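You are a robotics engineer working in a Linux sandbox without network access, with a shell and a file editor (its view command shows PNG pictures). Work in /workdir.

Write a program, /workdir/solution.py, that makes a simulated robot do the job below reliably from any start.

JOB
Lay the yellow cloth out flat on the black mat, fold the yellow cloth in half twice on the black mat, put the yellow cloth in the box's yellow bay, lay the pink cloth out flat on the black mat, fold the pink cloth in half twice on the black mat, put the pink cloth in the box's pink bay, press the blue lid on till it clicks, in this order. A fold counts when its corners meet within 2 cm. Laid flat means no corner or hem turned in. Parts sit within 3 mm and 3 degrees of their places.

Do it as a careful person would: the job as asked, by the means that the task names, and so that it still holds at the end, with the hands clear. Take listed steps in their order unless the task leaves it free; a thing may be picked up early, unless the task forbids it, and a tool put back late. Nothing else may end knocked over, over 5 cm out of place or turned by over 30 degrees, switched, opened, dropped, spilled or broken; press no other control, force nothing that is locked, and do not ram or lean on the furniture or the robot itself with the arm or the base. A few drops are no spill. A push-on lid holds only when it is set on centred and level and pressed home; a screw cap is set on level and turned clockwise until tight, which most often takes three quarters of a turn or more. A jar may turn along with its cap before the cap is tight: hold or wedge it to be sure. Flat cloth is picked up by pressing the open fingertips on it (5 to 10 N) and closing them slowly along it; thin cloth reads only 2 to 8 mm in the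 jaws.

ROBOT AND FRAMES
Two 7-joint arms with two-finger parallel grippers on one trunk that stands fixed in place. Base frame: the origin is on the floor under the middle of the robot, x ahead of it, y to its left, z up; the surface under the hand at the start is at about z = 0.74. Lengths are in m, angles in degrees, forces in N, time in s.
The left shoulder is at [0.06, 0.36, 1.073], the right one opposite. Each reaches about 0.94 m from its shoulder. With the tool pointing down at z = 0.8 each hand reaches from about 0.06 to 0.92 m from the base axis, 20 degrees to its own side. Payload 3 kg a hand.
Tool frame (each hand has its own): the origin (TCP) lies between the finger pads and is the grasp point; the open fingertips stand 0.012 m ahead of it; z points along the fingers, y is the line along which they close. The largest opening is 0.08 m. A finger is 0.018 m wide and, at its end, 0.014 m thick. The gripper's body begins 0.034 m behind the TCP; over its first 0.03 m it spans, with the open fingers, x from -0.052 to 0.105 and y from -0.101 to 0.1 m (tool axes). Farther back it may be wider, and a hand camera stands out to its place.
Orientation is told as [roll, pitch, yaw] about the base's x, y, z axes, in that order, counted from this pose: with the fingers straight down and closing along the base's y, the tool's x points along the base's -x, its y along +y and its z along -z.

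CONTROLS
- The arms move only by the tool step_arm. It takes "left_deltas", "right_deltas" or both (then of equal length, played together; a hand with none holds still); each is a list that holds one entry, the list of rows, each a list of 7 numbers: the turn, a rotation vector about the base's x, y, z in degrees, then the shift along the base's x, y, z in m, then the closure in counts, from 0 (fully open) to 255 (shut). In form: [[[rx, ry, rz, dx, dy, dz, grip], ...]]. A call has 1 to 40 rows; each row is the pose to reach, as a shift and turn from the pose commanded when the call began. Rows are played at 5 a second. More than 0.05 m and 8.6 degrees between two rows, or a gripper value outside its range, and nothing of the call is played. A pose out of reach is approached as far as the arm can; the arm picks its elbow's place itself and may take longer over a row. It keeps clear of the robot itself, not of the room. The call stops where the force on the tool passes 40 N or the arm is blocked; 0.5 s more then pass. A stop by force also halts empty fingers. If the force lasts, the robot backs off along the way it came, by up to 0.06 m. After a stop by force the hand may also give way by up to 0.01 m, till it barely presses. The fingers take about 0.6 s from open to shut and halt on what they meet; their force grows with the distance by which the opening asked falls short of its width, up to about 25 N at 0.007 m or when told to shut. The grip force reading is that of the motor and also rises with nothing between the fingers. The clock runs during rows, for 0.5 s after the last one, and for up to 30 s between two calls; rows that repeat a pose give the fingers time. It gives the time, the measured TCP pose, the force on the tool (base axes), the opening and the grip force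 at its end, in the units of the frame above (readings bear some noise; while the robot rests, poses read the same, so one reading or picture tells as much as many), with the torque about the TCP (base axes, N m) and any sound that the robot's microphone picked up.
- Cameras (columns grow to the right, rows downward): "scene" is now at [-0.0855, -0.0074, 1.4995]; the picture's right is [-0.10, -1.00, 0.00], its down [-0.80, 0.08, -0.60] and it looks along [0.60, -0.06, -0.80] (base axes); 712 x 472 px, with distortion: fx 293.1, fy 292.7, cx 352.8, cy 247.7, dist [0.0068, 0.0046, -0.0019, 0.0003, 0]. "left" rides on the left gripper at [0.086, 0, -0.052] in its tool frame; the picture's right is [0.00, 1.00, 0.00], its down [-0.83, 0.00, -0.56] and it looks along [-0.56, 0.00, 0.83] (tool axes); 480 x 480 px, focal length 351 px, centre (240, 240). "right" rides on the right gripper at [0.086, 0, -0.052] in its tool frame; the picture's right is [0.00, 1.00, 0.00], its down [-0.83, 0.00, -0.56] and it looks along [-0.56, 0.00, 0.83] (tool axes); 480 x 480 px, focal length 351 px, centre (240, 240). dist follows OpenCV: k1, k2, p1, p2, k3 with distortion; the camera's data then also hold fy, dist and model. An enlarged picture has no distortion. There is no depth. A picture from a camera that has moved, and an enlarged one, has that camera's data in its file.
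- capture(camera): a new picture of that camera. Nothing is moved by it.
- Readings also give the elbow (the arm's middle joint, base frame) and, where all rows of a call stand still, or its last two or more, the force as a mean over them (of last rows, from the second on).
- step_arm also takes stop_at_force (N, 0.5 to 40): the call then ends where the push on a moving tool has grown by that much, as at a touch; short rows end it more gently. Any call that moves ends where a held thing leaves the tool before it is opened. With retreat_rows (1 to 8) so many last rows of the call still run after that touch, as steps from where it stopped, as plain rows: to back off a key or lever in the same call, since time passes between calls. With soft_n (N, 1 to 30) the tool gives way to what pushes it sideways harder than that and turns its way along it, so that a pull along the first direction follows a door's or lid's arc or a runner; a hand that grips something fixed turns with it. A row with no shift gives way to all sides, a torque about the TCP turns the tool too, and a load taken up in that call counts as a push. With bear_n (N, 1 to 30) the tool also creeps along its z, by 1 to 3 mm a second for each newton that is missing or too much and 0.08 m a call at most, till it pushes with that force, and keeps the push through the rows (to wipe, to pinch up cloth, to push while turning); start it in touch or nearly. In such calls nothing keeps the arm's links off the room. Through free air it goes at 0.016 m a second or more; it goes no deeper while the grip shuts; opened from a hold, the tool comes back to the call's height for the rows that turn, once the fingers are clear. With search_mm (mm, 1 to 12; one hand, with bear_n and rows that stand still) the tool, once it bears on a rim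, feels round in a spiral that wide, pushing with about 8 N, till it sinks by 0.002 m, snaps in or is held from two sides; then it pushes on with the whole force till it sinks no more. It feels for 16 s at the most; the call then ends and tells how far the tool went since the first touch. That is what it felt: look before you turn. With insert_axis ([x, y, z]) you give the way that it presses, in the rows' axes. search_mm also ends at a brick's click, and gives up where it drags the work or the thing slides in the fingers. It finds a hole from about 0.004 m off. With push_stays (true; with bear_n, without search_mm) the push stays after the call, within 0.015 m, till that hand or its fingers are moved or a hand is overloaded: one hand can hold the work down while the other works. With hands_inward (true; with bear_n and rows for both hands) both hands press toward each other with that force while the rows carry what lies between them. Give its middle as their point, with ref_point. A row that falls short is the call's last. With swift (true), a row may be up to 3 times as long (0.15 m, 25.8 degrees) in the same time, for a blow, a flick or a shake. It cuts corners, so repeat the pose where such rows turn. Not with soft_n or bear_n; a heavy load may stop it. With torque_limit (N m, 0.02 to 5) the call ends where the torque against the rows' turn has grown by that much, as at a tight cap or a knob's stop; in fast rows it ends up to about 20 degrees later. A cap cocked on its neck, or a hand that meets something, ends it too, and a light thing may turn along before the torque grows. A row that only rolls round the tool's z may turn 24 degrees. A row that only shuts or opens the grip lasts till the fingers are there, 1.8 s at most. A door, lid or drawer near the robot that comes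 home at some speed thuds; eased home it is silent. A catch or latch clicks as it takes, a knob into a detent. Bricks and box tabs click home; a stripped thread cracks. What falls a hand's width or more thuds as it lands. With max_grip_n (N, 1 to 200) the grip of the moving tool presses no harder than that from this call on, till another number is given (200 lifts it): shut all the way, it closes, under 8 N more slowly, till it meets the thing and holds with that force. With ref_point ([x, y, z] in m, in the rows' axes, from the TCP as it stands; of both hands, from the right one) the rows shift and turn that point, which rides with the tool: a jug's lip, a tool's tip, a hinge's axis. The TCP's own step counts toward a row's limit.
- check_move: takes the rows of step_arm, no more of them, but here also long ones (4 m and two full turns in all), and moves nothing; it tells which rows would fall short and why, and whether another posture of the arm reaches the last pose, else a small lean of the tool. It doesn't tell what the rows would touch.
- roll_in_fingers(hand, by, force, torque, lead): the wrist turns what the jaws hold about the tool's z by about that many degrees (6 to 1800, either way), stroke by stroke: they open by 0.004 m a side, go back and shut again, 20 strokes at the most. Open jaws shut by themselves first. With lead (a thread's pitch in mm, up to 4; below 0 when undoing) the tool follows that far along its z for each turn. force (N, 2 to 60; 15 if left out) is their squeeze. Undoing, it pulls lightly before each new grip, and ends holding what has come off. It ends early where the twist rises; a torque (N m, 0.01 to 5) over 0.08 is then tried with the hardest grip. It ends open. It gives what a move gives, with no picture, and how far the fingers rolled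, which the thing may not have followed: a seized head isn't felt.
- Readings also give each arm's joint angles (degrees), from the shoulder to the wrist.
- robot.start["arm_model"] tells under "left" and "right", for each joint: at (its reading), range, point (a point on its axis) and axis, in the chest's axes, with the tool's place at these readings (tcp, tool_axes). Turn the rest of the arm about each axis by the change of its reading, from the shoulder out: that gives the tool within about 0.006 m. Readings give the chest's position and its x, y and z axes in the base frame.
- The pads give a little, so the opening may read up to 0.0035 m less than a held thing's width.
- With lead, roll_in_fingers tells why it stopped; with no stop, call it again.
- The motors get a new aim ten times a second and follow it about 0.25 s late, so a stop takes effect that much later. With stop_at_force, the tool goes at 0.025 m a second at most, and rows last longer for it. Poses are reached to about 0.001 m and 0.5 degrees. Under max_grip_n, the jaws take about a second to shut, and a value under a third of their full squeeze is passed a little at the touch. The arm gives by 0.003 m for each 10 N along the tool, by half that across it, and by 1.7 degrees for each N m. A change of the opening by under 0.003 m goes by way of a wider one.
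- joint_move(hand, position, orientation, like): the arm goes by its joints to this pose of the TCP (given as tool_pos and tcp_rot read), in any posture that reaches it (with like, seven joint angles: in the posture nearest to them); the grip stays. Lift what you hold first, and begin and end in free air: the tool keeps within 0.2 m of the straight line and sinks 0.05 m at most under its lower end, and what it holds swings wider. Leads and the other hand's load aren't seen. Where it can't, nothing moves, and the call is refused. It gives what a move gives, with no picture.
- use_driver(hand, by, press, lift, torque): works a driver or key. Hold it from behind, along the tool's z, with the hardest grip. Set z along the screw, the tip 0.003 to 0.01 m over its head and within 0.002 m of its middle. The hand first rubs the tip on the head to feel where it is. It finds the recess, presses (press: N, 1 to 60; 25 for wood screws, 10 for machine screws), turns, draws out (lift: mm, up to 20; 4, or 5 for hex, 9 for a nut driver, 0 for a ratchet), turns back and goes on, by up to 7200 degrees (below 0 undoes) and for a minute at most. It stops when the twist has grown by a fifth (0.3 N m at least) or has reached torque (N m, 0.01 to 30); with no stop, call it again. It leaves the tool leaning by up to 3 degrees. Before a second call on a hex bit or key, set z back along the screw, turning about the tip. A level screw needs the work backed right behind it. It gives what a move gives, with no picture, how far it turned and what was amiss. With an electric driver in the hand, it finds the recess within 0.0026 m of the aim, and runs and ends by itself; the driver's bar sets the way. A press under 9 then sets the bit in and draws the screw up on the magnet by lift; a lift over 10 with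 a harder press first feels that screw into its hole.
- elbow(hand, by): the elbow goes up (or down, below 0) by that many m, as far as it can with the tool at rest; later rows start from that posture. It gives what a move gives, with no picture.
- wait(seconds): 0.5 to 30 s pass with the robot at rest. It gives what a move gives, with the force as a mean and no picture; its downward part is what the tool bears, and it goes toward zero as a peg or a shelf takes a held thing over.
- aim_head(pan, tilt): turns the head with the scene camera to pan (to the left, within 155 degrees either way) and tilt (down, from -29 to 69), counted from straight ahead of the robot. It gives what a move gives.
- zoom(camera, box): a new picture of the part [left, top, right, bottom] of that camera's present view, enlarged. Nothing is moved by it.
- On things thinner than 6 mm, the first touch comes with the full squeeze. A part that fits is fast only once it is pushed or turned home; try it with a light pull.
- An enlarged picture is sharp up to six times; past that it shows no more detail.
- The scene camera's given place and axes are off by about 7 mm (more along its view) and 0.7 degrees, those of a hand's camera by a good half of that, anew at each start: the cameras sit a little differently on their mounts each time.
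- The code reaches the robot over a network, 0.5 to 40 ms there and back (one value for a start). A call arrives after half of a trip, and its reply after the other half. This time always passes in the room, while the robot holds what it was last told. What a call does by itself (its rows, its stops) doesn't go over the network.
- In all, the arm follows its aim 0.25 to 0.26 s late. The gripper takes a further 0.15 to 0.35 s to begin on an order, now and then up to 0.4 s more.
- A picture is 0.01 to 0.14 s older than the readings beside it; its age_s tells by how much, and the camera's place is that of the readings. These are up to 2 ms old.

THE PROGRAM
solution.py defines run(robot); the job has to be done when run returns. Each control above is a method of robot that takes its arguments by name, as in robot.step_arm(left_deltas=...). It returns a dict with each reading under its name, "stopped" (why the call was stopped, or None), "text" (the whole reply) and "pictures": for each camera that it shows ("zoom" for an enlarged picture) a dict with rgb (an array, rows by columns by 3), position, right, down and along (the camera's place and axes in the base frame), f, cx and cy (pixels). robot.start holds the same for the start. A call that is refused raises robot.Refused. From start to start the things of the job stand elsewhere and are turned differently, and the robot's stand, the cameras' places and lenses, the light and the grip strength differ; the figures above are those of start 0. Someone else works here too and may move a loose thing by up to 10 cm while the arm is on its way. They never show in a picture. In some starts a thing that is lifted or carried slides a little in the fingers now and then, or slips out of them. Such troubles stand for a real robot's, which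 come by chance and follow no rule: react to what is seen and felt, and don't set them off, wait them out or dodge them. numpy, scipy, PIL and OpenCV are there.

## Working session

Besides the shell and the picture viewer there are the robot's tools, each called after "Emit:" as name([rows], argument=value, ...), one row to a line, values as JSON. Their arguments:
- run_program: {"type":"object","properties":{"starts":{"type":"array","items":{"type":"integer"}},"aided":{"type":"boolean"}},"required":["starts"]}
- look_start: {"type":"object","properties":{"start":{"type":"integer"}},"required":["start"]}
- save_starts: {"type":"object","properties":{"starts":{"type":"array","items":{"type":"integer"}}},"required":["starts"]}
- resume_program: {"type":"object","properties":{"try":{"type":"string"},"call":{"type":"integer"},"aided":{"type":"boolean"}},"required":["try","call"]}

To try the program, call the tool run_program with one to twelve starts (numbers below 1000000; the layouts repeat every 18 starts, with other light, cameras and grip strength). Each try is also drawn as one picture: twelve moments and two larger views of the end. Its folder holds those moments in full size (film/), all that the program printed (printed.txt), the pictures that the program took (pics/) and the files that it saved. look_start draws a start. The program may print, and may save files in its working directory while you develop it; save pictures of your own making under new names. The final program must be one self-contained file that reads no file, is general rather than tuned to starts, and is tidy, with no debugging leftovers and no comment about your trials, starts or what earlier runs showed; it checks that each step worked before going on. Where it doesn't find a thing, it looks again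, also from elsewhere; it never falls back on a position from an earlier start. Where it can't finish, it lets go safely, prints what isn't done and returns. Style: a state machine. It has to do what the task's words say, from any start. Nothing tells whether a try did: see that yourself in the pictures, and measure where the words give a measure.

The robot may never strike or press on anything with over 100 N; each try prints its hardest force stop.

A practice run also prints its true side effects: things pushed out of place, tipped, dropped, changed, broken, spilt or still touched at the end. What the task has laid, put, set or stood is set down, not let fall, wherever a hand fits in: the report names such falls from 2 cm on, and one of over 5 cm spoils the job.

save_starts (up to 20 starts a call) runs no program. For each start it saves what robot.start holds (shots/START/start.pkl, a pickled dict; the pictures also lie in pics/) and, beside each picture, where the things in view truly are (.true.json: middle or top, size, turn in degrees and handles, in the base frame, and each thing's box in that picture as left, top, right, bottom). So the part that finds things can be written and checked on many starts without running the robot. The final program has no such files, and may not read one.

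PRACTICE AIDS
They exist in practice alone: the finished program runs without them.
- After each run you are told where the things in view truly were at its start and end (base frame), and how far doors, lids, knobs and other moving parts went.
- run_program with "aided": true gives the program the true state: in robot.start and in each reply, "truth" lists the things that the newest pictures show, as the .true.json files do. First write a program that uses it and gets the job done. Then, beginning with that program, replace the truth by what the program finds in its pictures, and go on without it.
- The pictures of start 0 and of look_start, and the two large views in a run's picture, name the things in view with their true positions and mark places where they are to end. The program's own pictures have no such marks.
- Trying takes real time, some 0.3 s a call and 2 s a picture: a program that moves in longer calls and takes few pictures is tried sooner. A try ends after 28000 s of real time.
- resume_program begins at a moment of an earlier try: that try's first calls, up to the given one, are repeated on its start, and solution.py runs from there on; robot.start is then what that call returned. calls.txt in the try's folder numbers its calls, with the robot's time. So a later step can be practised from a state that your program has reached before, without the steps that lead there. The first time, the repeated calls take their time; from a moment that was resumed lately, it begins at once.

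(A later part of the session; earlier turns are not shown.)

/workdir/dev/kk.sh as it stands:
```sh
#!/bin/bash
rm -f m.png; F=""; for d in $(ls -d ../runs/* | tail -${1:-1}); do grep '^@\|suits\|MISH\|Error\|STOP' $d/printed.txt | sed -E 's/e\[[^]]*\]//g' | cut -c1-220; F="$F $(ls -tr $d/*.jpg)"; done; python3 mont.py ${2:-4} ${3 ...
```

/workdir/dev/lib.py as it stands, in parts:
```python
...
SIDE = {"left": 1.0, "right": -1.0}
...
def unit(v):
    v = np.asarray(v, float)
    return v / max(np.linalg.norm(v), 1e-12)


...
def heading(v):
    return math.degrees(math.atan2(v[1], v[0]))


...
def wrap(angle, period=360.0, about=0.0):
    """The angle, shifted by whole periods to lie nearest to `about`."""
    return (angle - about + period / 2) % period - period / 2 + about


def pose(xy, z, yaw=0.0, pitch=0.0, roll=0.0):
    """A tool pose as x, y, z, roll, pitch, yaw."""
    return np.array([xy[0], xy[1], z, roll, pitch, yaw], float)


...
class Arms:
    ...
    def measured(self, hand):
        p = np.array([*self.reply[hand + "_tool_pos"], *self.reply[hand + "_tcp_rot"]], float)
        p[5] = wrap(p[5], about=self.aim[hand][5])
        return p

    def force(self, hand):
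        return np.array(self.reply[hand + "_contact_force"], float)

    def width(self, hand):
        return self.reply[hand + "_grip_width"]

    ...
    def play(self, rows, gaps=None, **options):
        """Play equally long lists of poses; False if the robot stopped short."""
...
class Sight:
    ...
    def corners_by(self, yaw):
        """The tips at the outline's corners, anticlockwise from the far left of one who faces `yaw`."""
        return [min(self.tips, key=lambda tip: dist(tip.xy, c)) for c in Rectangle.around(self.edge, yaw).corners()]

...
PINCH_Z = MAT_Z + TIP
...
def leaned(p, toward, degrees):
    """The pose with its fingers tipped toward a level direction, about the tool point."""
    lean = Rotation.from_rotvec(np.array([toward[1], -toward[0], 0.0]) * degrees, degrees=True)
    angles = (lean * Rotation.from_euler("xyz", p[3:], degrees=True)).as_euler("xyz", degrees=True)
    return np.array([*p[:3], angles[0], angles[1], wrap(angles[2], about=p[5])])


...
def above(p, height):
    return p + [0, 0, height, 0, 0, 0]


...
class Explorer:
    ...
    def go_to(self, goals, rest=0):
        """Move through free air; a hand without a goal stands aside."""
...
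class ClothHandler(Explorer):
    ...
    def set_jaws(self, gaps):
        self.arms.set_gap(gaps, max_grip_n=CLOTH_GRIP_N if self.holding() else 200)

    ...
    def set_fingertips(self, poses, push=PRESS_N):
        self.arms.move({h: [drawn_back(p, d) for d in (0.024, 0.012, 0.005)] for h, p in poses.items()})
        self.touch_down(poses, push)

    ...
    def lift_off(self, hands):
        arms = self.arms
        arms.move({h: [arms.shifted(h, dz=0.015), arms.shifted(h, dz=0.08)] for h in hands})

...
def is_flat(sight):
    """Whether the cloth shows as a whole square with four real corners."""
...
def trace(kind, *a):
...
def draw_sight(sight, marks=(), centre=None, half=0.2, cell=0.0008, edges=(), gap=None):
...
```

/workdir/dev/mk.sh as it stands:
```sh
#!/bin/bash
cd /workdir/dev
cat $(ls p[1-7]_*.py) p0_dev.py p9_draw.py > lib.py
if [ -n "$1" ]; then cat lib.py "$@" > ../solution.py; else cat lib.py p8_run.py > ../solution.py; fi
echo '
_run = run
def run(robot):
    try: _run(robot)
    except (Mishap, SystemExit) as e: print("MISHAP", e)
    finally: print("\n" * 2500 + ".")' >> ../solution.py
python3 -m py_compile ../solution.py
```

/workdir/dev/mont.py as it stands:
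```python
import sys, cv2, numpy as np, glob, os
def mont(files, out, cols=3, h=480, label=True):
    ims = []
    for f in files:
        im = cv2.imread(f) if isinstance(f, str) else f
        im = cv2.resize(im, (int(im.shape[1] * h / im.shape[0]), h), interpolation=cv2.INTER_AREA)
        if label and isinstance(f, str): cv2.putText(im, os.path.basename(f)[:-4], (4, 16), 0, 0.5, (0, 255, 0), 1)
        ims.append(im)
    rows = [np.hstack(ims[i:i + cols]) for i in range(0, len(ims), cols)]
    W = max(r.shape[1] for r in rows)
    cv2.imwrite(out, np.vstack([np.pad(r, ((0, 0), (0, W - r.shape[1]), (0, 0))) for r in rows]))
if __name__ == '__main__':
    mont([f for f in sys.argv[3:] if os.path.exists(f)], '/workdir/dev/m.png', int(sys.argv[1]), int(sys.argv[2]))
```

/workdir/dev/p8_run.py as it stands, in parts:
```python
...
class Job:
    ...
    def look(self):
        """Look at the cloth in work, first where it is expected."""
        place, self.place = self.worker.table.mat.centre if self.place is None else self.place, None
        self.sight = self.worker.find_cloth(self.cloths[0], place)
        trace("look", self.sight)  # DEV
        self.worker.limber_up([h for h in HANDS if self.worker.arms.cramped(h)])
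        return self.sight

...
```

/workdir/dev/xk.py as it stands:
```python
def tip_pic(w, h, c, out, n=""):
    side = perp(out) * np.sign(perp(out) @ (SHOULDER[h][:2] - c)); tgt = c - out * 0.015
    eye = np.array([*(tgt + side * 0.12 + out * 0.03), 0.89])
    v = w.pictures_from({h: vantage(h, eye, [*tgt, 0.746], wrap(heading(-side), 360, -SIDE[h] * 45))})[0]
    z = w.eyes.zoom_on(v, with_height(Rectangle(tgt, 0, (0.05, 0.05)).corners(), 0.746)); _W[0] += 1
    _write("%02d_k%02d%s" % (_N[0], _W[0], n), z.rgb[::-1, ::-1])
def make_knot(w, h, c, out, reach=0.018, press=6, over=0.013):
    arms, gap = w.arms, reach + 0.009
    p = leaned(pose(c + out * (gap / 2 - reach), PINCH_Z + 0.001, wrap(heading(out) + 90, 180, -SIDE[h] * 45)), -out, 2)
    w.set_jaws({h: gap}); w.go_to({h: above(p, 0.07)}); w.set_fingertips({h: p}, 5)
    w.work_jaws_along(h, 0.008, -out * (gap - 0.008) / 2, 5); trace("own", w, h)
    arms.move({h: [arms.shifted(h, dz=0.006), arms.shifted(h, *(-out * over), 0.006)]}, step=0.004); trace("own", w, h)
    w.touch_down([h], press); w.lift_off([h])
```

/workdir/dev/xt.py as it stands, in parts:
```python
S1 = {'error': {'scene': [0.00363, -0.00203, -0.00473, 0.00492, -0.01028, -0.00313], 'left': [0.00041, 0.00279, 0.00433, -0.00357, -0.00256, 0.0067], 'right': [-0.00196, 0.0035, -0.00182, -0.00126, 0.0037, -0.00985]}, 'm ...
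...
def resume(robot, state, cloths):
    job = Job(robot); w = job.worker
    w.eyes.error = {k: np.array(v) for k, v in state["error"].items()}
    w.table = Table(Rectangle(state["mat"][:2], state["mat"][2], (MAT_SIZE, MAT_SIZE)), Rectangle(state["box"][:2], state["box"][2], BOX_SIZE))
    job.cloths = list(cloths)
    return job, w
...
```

View /workdir/dev/m.png

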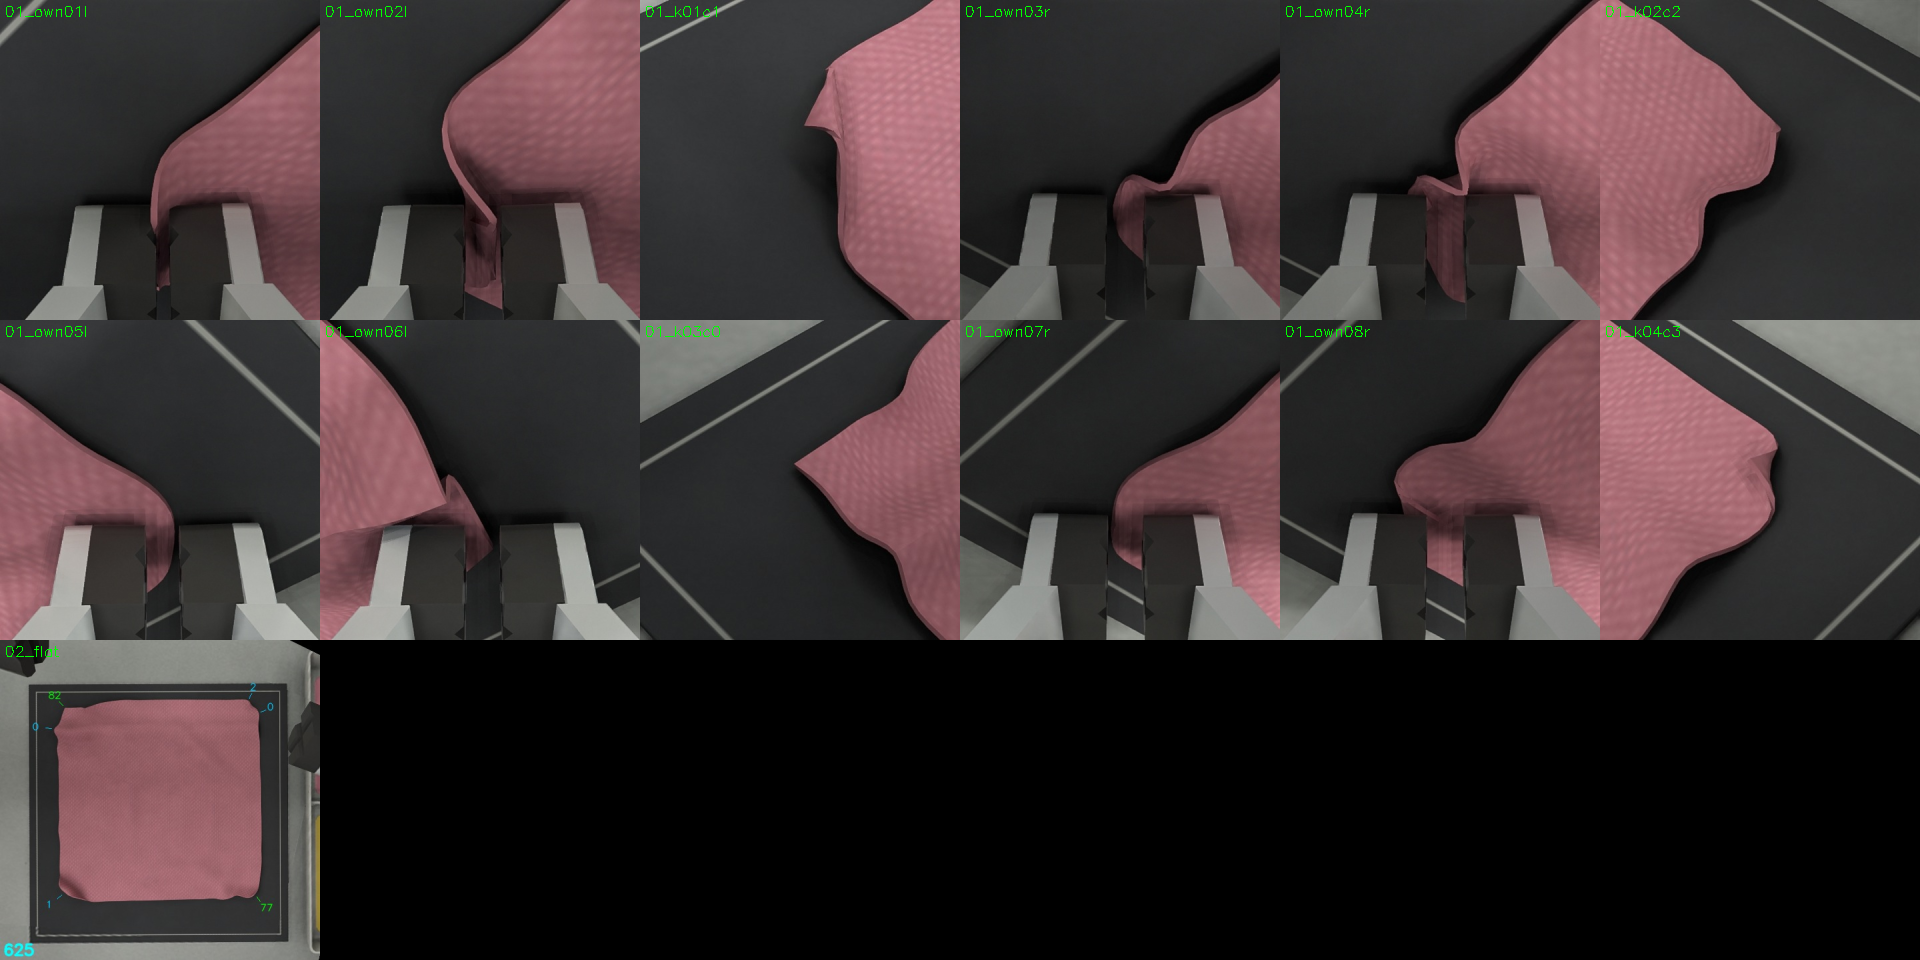

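```bash
cd /workdir/dev; cat >> xk.py <<'E'
def unfold(w, h, c, out, depth=0.0114, leans=(2.5, 4.5), push=4, iron=6, end=0.0, pic=True):
    arms = w.arms; lead = 2 * depth + 0.006; pin = c - out * (lead + 0.014); yaw = wrap(heading(out) + 90, 180, -SIDE[h] * 45)
    def at(g, lean, z): return leaned(pose(pin + out * g / 2, z + (g / 2 + 0.014) * math.sin(math.radians(lean)), yaw), out, lean)
    p = at(0, leans[0], PINCH_Z)
    w.set_jaws({h: 0.0}); w.go_to({h: above(p, 0.06)}); w.set_fingertips({h: p}, push)
    z = arms.measured(h)[2] - (p[2] - PINCH_Z)
    if pic: trace("own", w, h)
    gaps = list(np.linspace(0, lead - end, 7))
    arms.play({h: [at(g, l, z) for g, l in zip(gaps, np.linspace(*leans, 7))]}, {h: gaps[1:] + gaps[-1:]}, bear_n=push, max_grip_n=200)
    print("@ swept", arms.width(h), arms.force(h).round(), bool(arms.reply["stopped"]))
    if pic: trace("own", w, h)
    z = arms.measured(h)[2] - (at(gaps[-1], leans[1], PINCH_Z)[2] - PINCH_Z)
    arms.play({h: [at(gaps[-1], l, z) for l in (2, 0, -1, -1)]}, bear_n=iron)
    w.lift_off([h])
E
cat > e61.py <<'E'
def run(robot):
    job, w = resume(robot, S1, ["pink"]); arms = w.arms
    s = job.look(); print(is_flat(s)); cs = [t.xy for t in s.corners_by(0)]
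    for k, h, kw in ((3, "right", dict(reach=0.014, over=0.010)), (1, "left", dict(reach=0.014, over=0.010)), (2, "right", dict(reach=0.013, over=0.010)), (0, "left", dict(reach=0.013, over=0.009))):
        c = cs[k]; out = unit(c - s.centre)
        try:
            make_knot(w, h, c, out, **kw); tip_pic(w, h, c, out, "c%d" % k)
            unfold(w, h, c, out); tip_pic(w, h, c, out, "c%d" % k)
        except Mishap as e: print("@", e)
    s = job.look(); trace("img", "flat", draw_sight(s))
E
sed -i 's/, 5); trace("own", w, h)$/, 5)/; s/step=0.004); trace("own", w, h)$/step=0.004)/' xk.py; ./mk.sh p8_run.py xt.py xh.py xk.py e61.py
```

```text
(no output)
```

Emit:
resume_program(try="056_start1", call=231)

```text
start 1: the program ran to its end; ended at 380 s after 117 calls; force stops 0; side effects: none; picture: runs/136_start1/film.png
truly, at the start (base frame, m): yellow cloth middle [0.449, 0.402, 0.761]; black mat top [0.545, 0.07, 0.742], turned -90.0 degrees; box's yellow bay top [0.467, -0.205, 0.744], turned -90.0 degrees; pink cloth middle [0.72, 0.404, 0.755]; box's pink bay top [0.642, -0.205, 0.744], turned -90.0 degrees; blue lid middle [0.555, -0.412, 0.757], turned -93.0 degrees; grey wipe box middle [0.555, -0.205, 0.76], turned -90.0 degrees; folded work t-shirt middle [0.575, 0.728, 0.769], turned -89.0 degrees; folded work t-shirt middle [0.571, 0.718, 0.749], turned -91.0 degrees
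truly, at the end (base frame, m): yellow cloth middle [0.449, 0.402, 0.761]; black mat top [0.545, 0.07, 0.742], turned -90.0 degrees; box's yellow bay top [0.467, -0.205, 0.744], turned -90.0 degrees; pink cloth middle [0.562, 0.067, 0.744]; box's pink bay top [0.642, -0.205, 0.744], turned -90.0 degrees; blue lid middle [0.555, -0.412, 0.757], turned -93.0 degrees; grey wipe box middle [0.555, -0.205, 0.76], turned -90.0 degrees












































































































































































































































































































































































































































































































































































































































































































































































































































































































































































































































































































































































































































































































































































































































































































































































































































































































































































































































































































































































































































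





















































































































































































































































































































































































































































































































































.
```

```bash
cd /workdir/dev; ./kk.sh 1 6 320
```

```text
@ swept 0.029 [-1.  1.  4.] False
@ swept 0.0293 [ 1. -1.  4.] False
@ swept 0.0288 [0. 2. 4.] False
@ swept 0.0287 [-1. -1.  3.] False
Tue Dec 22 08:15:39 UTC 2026
```

View /workdir/dev/m.png

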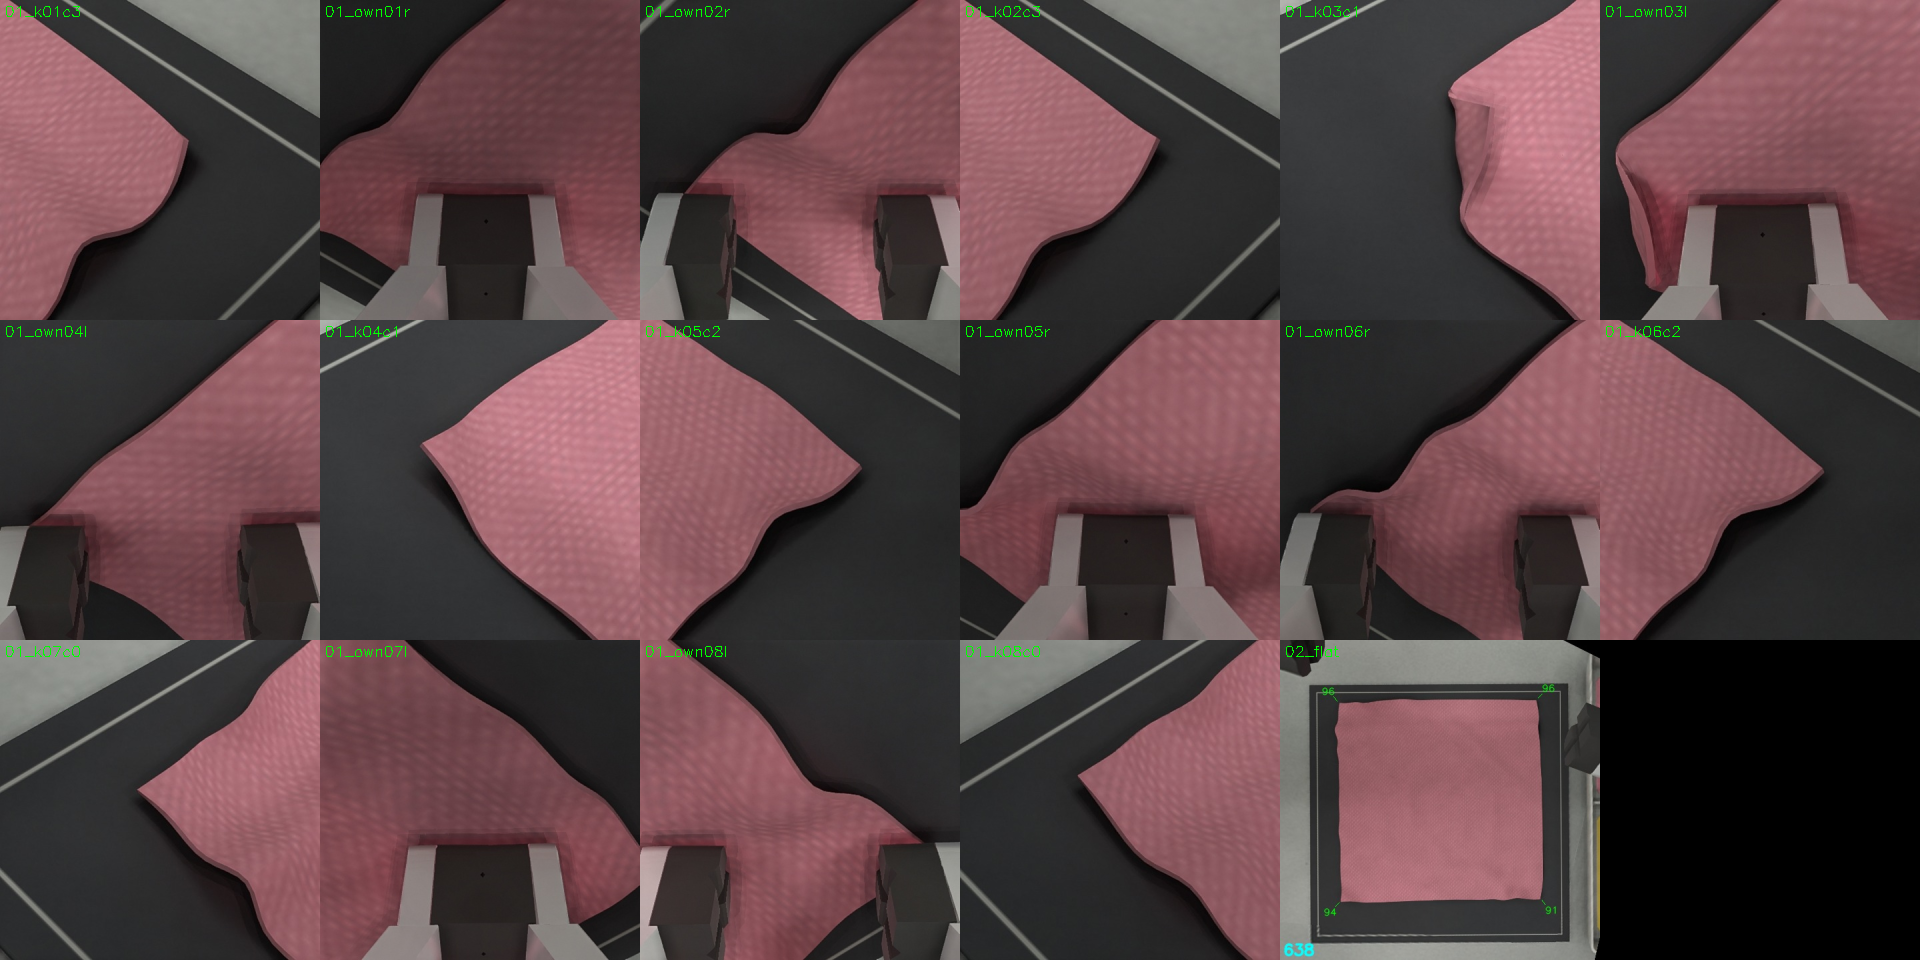

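```bash
cd /workdir/dev; wc -l p*.py; cat p8_run.py
```

```text
    67 p0_dev.py
   488 p1_core.py
   365 p2_cloth.py
   135 p3_box.py
   262 p4_plan.py
   530 p5_hands.py
    93 p6_judge.py
   256 p8_run.py
    29 p9_draw.py
  2225 total


# ---------------------------------------------------------------- the job

class Job:
    """The state machine: each state does or checks one step and names the next state."""

    MOST_PASSES = {"survey": 3, "begin_cloth": 3, "flatten": 70, "fold_once": 10, "check_strip": 20, "fold_again": 12,
                   "check_packet": 20, "check_corners": 30, "stow": 8, "check_bay": 20,
                   "close_box": 16, "check_lid": 4}
    AFTER_MISHAP = {"fold_once": "flatten", "fold_again": "check_strip", "check_corners": "check_packet",
                    "stow": "check_packet"}

    def __init__(self, robot):
        self.robot = robot
        self.worker = Worker(robot)
        self.cloths = ["yellow", "pink"]
        self.closed = False
        self.passes = collections.Counter()
        self.sight = None
        self.packet = None
        self.place = None
        self.record = Record()

    def run(self, state="survey"):
        while state:
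            self.passes[state] += 1
            if self.passes[state] > self.MOST_PASSES[state]:
                break
            try:
                trace("STATE", state, self.passes[state], "t", round(self.worker.arms.reply["time_s"]))  # DEV
                state = getattr(self, state)()
            except (Mishap, self.robot.Refused) as trouble:
                print(f"{state}: {trouble}")
                self.let_go()
                state = self.AFTER_MISHAP.get(state, state)
        self.report()

    def let_go(self):
        """Set down whatever is held and raise the hands."""
        worker, self.sight = self.worker, None
        self.record.mishaps += 1
        try:
            if not self.cloths and worker.holds_lid():
                worker.lay_lid_aside()
            worker.put_down()
        except (Mishap, self.robot.Refused) as trouble:
            print(f"letting go: {trouble}")

    def report(self):
        undone = [f"folding the {colour} cloth and putting it in its bay" for colour in self.cloths]
        undone += [] if self.closed else ["pressing the lid on"]
        print("Not done: " + "; ".join(undone) if undone else "Done: both cloths are folded and boxed, the lid is on.")

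    def look(self):
        """Look at the cloth in work, first where it is expected."""
        place, self.place = self.worker.table.mat.centre if self.place is None else self.place, None
        self.sight = self.worker.find_cloth(self.cloths[0], place)
        trace("look", self.sight)  # DEV
        self.worker.limber_up([h for h in HANDS if self.worker.arms.cramped(h)])
        return self.sight

    def look_for_lid(self):
        hint = None if self.place is None else Rectangle(self.place, self.worker.table.box.yaw, BOX_SIZE)
        self.place = None
        lid = self.worker.find_lid(hint)
        trace("lid", lid)  # DEV
        return lid

    # ---- the states

    def survey(self):
        worker = self.worker
        worker.table = Table(worker.find_mat(), None)
        worker.table.box = worker.find_box()
        trace("state", worker)  # DEV
        return "begin_cloth"

    def begin_cloth(self):
        self.record = Record()
        self.sight = self.worker.find_cloth(self.cloths[0])
        return "flatten"

    def flatten(self):
        """One move toward a flat cloth on the mat."""
        sight, self.sight = self.sight or self.look(), None
        if is_flat(sight) and lies_on(self.worker.table.mat, sight):
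            self.sight, self.record = sight, Record()
            trace("img", "flat", draw_sight(sight))  # DEV
            return "fold_once"
        self.place = sight.centre
        if not (self.turn_corner_out(sight) or self.smooth(sight)):
            self.lay_anew(sight)
        self.place = None
        return "flatten"

    def turn_corner_out(self, sight):
        """Try the next remedy on a turned corner; False if there is no such corner or no remedy left."""
        worker, table, ear = self.worker, self.worker.table, turned_corner(sight)
        while ear and self.record.remedies:
            remedy = self.record.remedies.pop(0)
            trace("ear", remedy, ear.corner, ear.depth)  # DEV
            trace("img", remedy, sight.views[1].from_above(Grid(ear.corner - ear.out * 0.06, 0.07, 0.0004), MAT_Z + 0.003))  # DEV
            if remedy in ("stroke", "cross-stroke"):
                if plan := table.plan_stroke(ear, *ear.hems[::1 if remedy == "stroke" else -1]):
                    worker.slide(*plan)
                    return True
            else:
                inset, axis, shift, gap = {"splay": (ear.depth + 0.011, perp(ear.out), 0.003, 0.04),
                                           "sweep": (2 * ear.depth + 0.022, ear.out, 0.03, 0.06)}[remedy]
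                if plan := table.plan_parting(ear.corner - inset * ear.out, axis, shift * ear.out, gap):
                    worker.part_fingers(*plan, shift * ear.out, gap)
                    return True
        return False

    def smooth(self, sight):
        """Draw a nearly flat cloth along the mat; False if that promises nothing."""
        slide = self.record.worth_sliding(sight.area) and choose_slide(self.worker.table, sight)
        if slide:
            trace("img", "slide", draw_sight(sight, [Grip(p[:2], p[5]) for poses in slide for p in poses.values()], gap=0.0))  # DEV
            self.record.slides.append(sight.area)
            self.worker.slide(*slide)
        return bool(slide)

    def lay_anew(self, sight):
        """Lift the cloth by the best hold that it offers, and lay it on the mat."""
        worker, table, last = self.worker, self.worker.table, self.record
        record = self.record = Record()
        tried = [] if last.slides else last.tried
        free = table.box.outside(sight.cells).min() > -0.01
        pluck = free and tried and not last.plucked and is_roll(sight) and choose_drag(table, sight, sight.flanks(), tried)
        if spread := free and not pluck and choose_spread(table, sight, tried):
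            trace("img", "spread", draw_sight(sight, list(spread[0].grips.values()), edges=list(sight.edges())))  # DEV
            record.tried = [grip.xy for grip in spread[0].grips.values()]
            worker.spread(*spread, sight.centre, gentle=sight.area > 0.048)
            record.tried = [worker.arms.aim[h][:2] for h in HANDS]
        elif drag := pluck or free and choose_drag(table, sight, sight.tips, tried):
            trace("img", "pluck" if pluck else "drag", draw_sight(sight, [drag[1]], edges=list(sight.edges())))  # DEV
            record.tried, record.plucked = [drag[1].xy], bool(pluck)
            worker.drag(*drag)
            record.tried = [worker.arms.aim[drag[0]][:2]]
        else:
            trace("img", "fetch", draw_sight(sight))  # DEV
            worker.fetch(sight)

    def fold_once(self):
        self.worker.fold_square(self.sight)
        return "check_strip"

    def check_strip(self):
        sight = self.look()
        trace("shape", "strip", sight)  # DEV
        good = is_strip(sight) and lies_on(self.worker.table.mat, sight)
        return "fold_again" if good and self.record.mishaps < 3 else "flatten"

    def fold_again(self):
        self.worker.fold_strip(self.sight)
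        self.record = Record()
        return "check_packet"

    def check_packet(self):
        sight = self.look()
        trace("shape", "packet", sight)  # DEV
        self.place = sight.centre
        good = is_packet(sight) and lies_on(self.worker.table.mat, sight)
        return "check_corners" if good and self.record.mishaps < 4 else "flatten"

    def check_corners(self):
        self.packet = self.worker.look_at_packet(self.cloths[0], self.place, MAT_Z, SECOND_FOLD_YAW + 180)
        self.sight, self.place = None, self.packet.centre
        if self.packet.lag.max() > 0.006 and not self.record.nudged:
            self.record.nudged = True
            self.worker.nudge_corner(self.packet)
            return "check_corners"
        if self.neaten(self.packet, 0.015):
            return "check_corners"
        return "stow" if self.packet.spread < CORNERS_MEET else "flatten"

    def neaten(self, packet, enough):
        """Stroke the corners of a packet closer together; False if they need no more, or got their share."""
        worthwhile = np.linalg.norm(packet.wanted_shift) > 0.008 and packet.spread > enough and self.record.strokes < 3
        if worthwhile:
            self.record.strokes += 1
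            self.worker.shift_layers(packet)
        return worthwhile

    def stow(self):
        worker = self.worker
        worker.table.box = worker.find_box(worker.table.box)
        worker.stow(self.packet, bay_of(worker.table.box, self.cloths[0]))
        self.record = Record()
        return "check_bay"

    def check_bay(self):
        worker, colour = self.worker, self.cloths[0]
        bay = bay_of(worker.table.box, colour)
        self.place = bay.centre
        if not lies_in_bay(worker.look_down(bay.centre, FLOOR_Z, bay.yaw), bay, colour):
            return "flatten"
        packet = worker.look_at_packet(colour, bay.centre, FLOOR_Z, wrap(bay.yaw + 90, 180, 90))
        if self.neaten(packet, 0.012):
            return "check_bay"
        if packet.spread > CORNERS_MEET:
            return "flatten"
        self.cloths.pop(0)
        self.passes.clear()
        self.place = None
        return "begin_cloth" if self.cloths else "close_box"

    def close_box(self):
        worker = self.worker
        lid = self.look_for_lid()
        if lid[2] > PLATE_Z + 0.012:
            worker.take_lid(lid)
            worker.lay_lid_aside()
            self.place = worker.table.mat.centre
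            return "close_box"
        worker.table.box = worker.find_box(worker.table.box)
        worker.take_lid(lid)
        worker.arms.heard = ""
        worker.seat_lid()
        clicked = worker.press_home() or worker.press_on_handle()
        worker.leave_lid()
        self.place = worker.table.box.centre
        return "check_lid" if clicked else "close_box"

    def check_lid(self):
        lid, box = self.look_for_lid(), self.worker.table.box
        trace("lid off", lid[:2] - box.centre, wrap(lid[5] - box.yaw, 180))  # DEV
        if abs(lid[2] - HOME_PLATE_Z) > 0.008 or lid[3:5].any():
            return "close_box"
        self.closed = True
        self.worker.go_to({})
        return None


class Record:
    """What has been tried on the cloth since its last step forward."""

    def __init__(self):
        self.tried = []
        self.slides = []
        self.remedies = ["stroke", "splay", "sweep", "cross-stroke"]
        self.plucked = False
        self.nudged = False
        self.strokes = 0
        self.mishaps = 0

    def worth_sliding(self, area):
        """Whether the cloth is open enough for a slide, and the slides so far have helped."""
        gaining = not self.slides or (len(self.slides) < 3 and area > min(self.slides[-1] + 0.001, 0.061))
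        return area > 0.047 and gaining


def run(robot):
    Job(robot).run()
```

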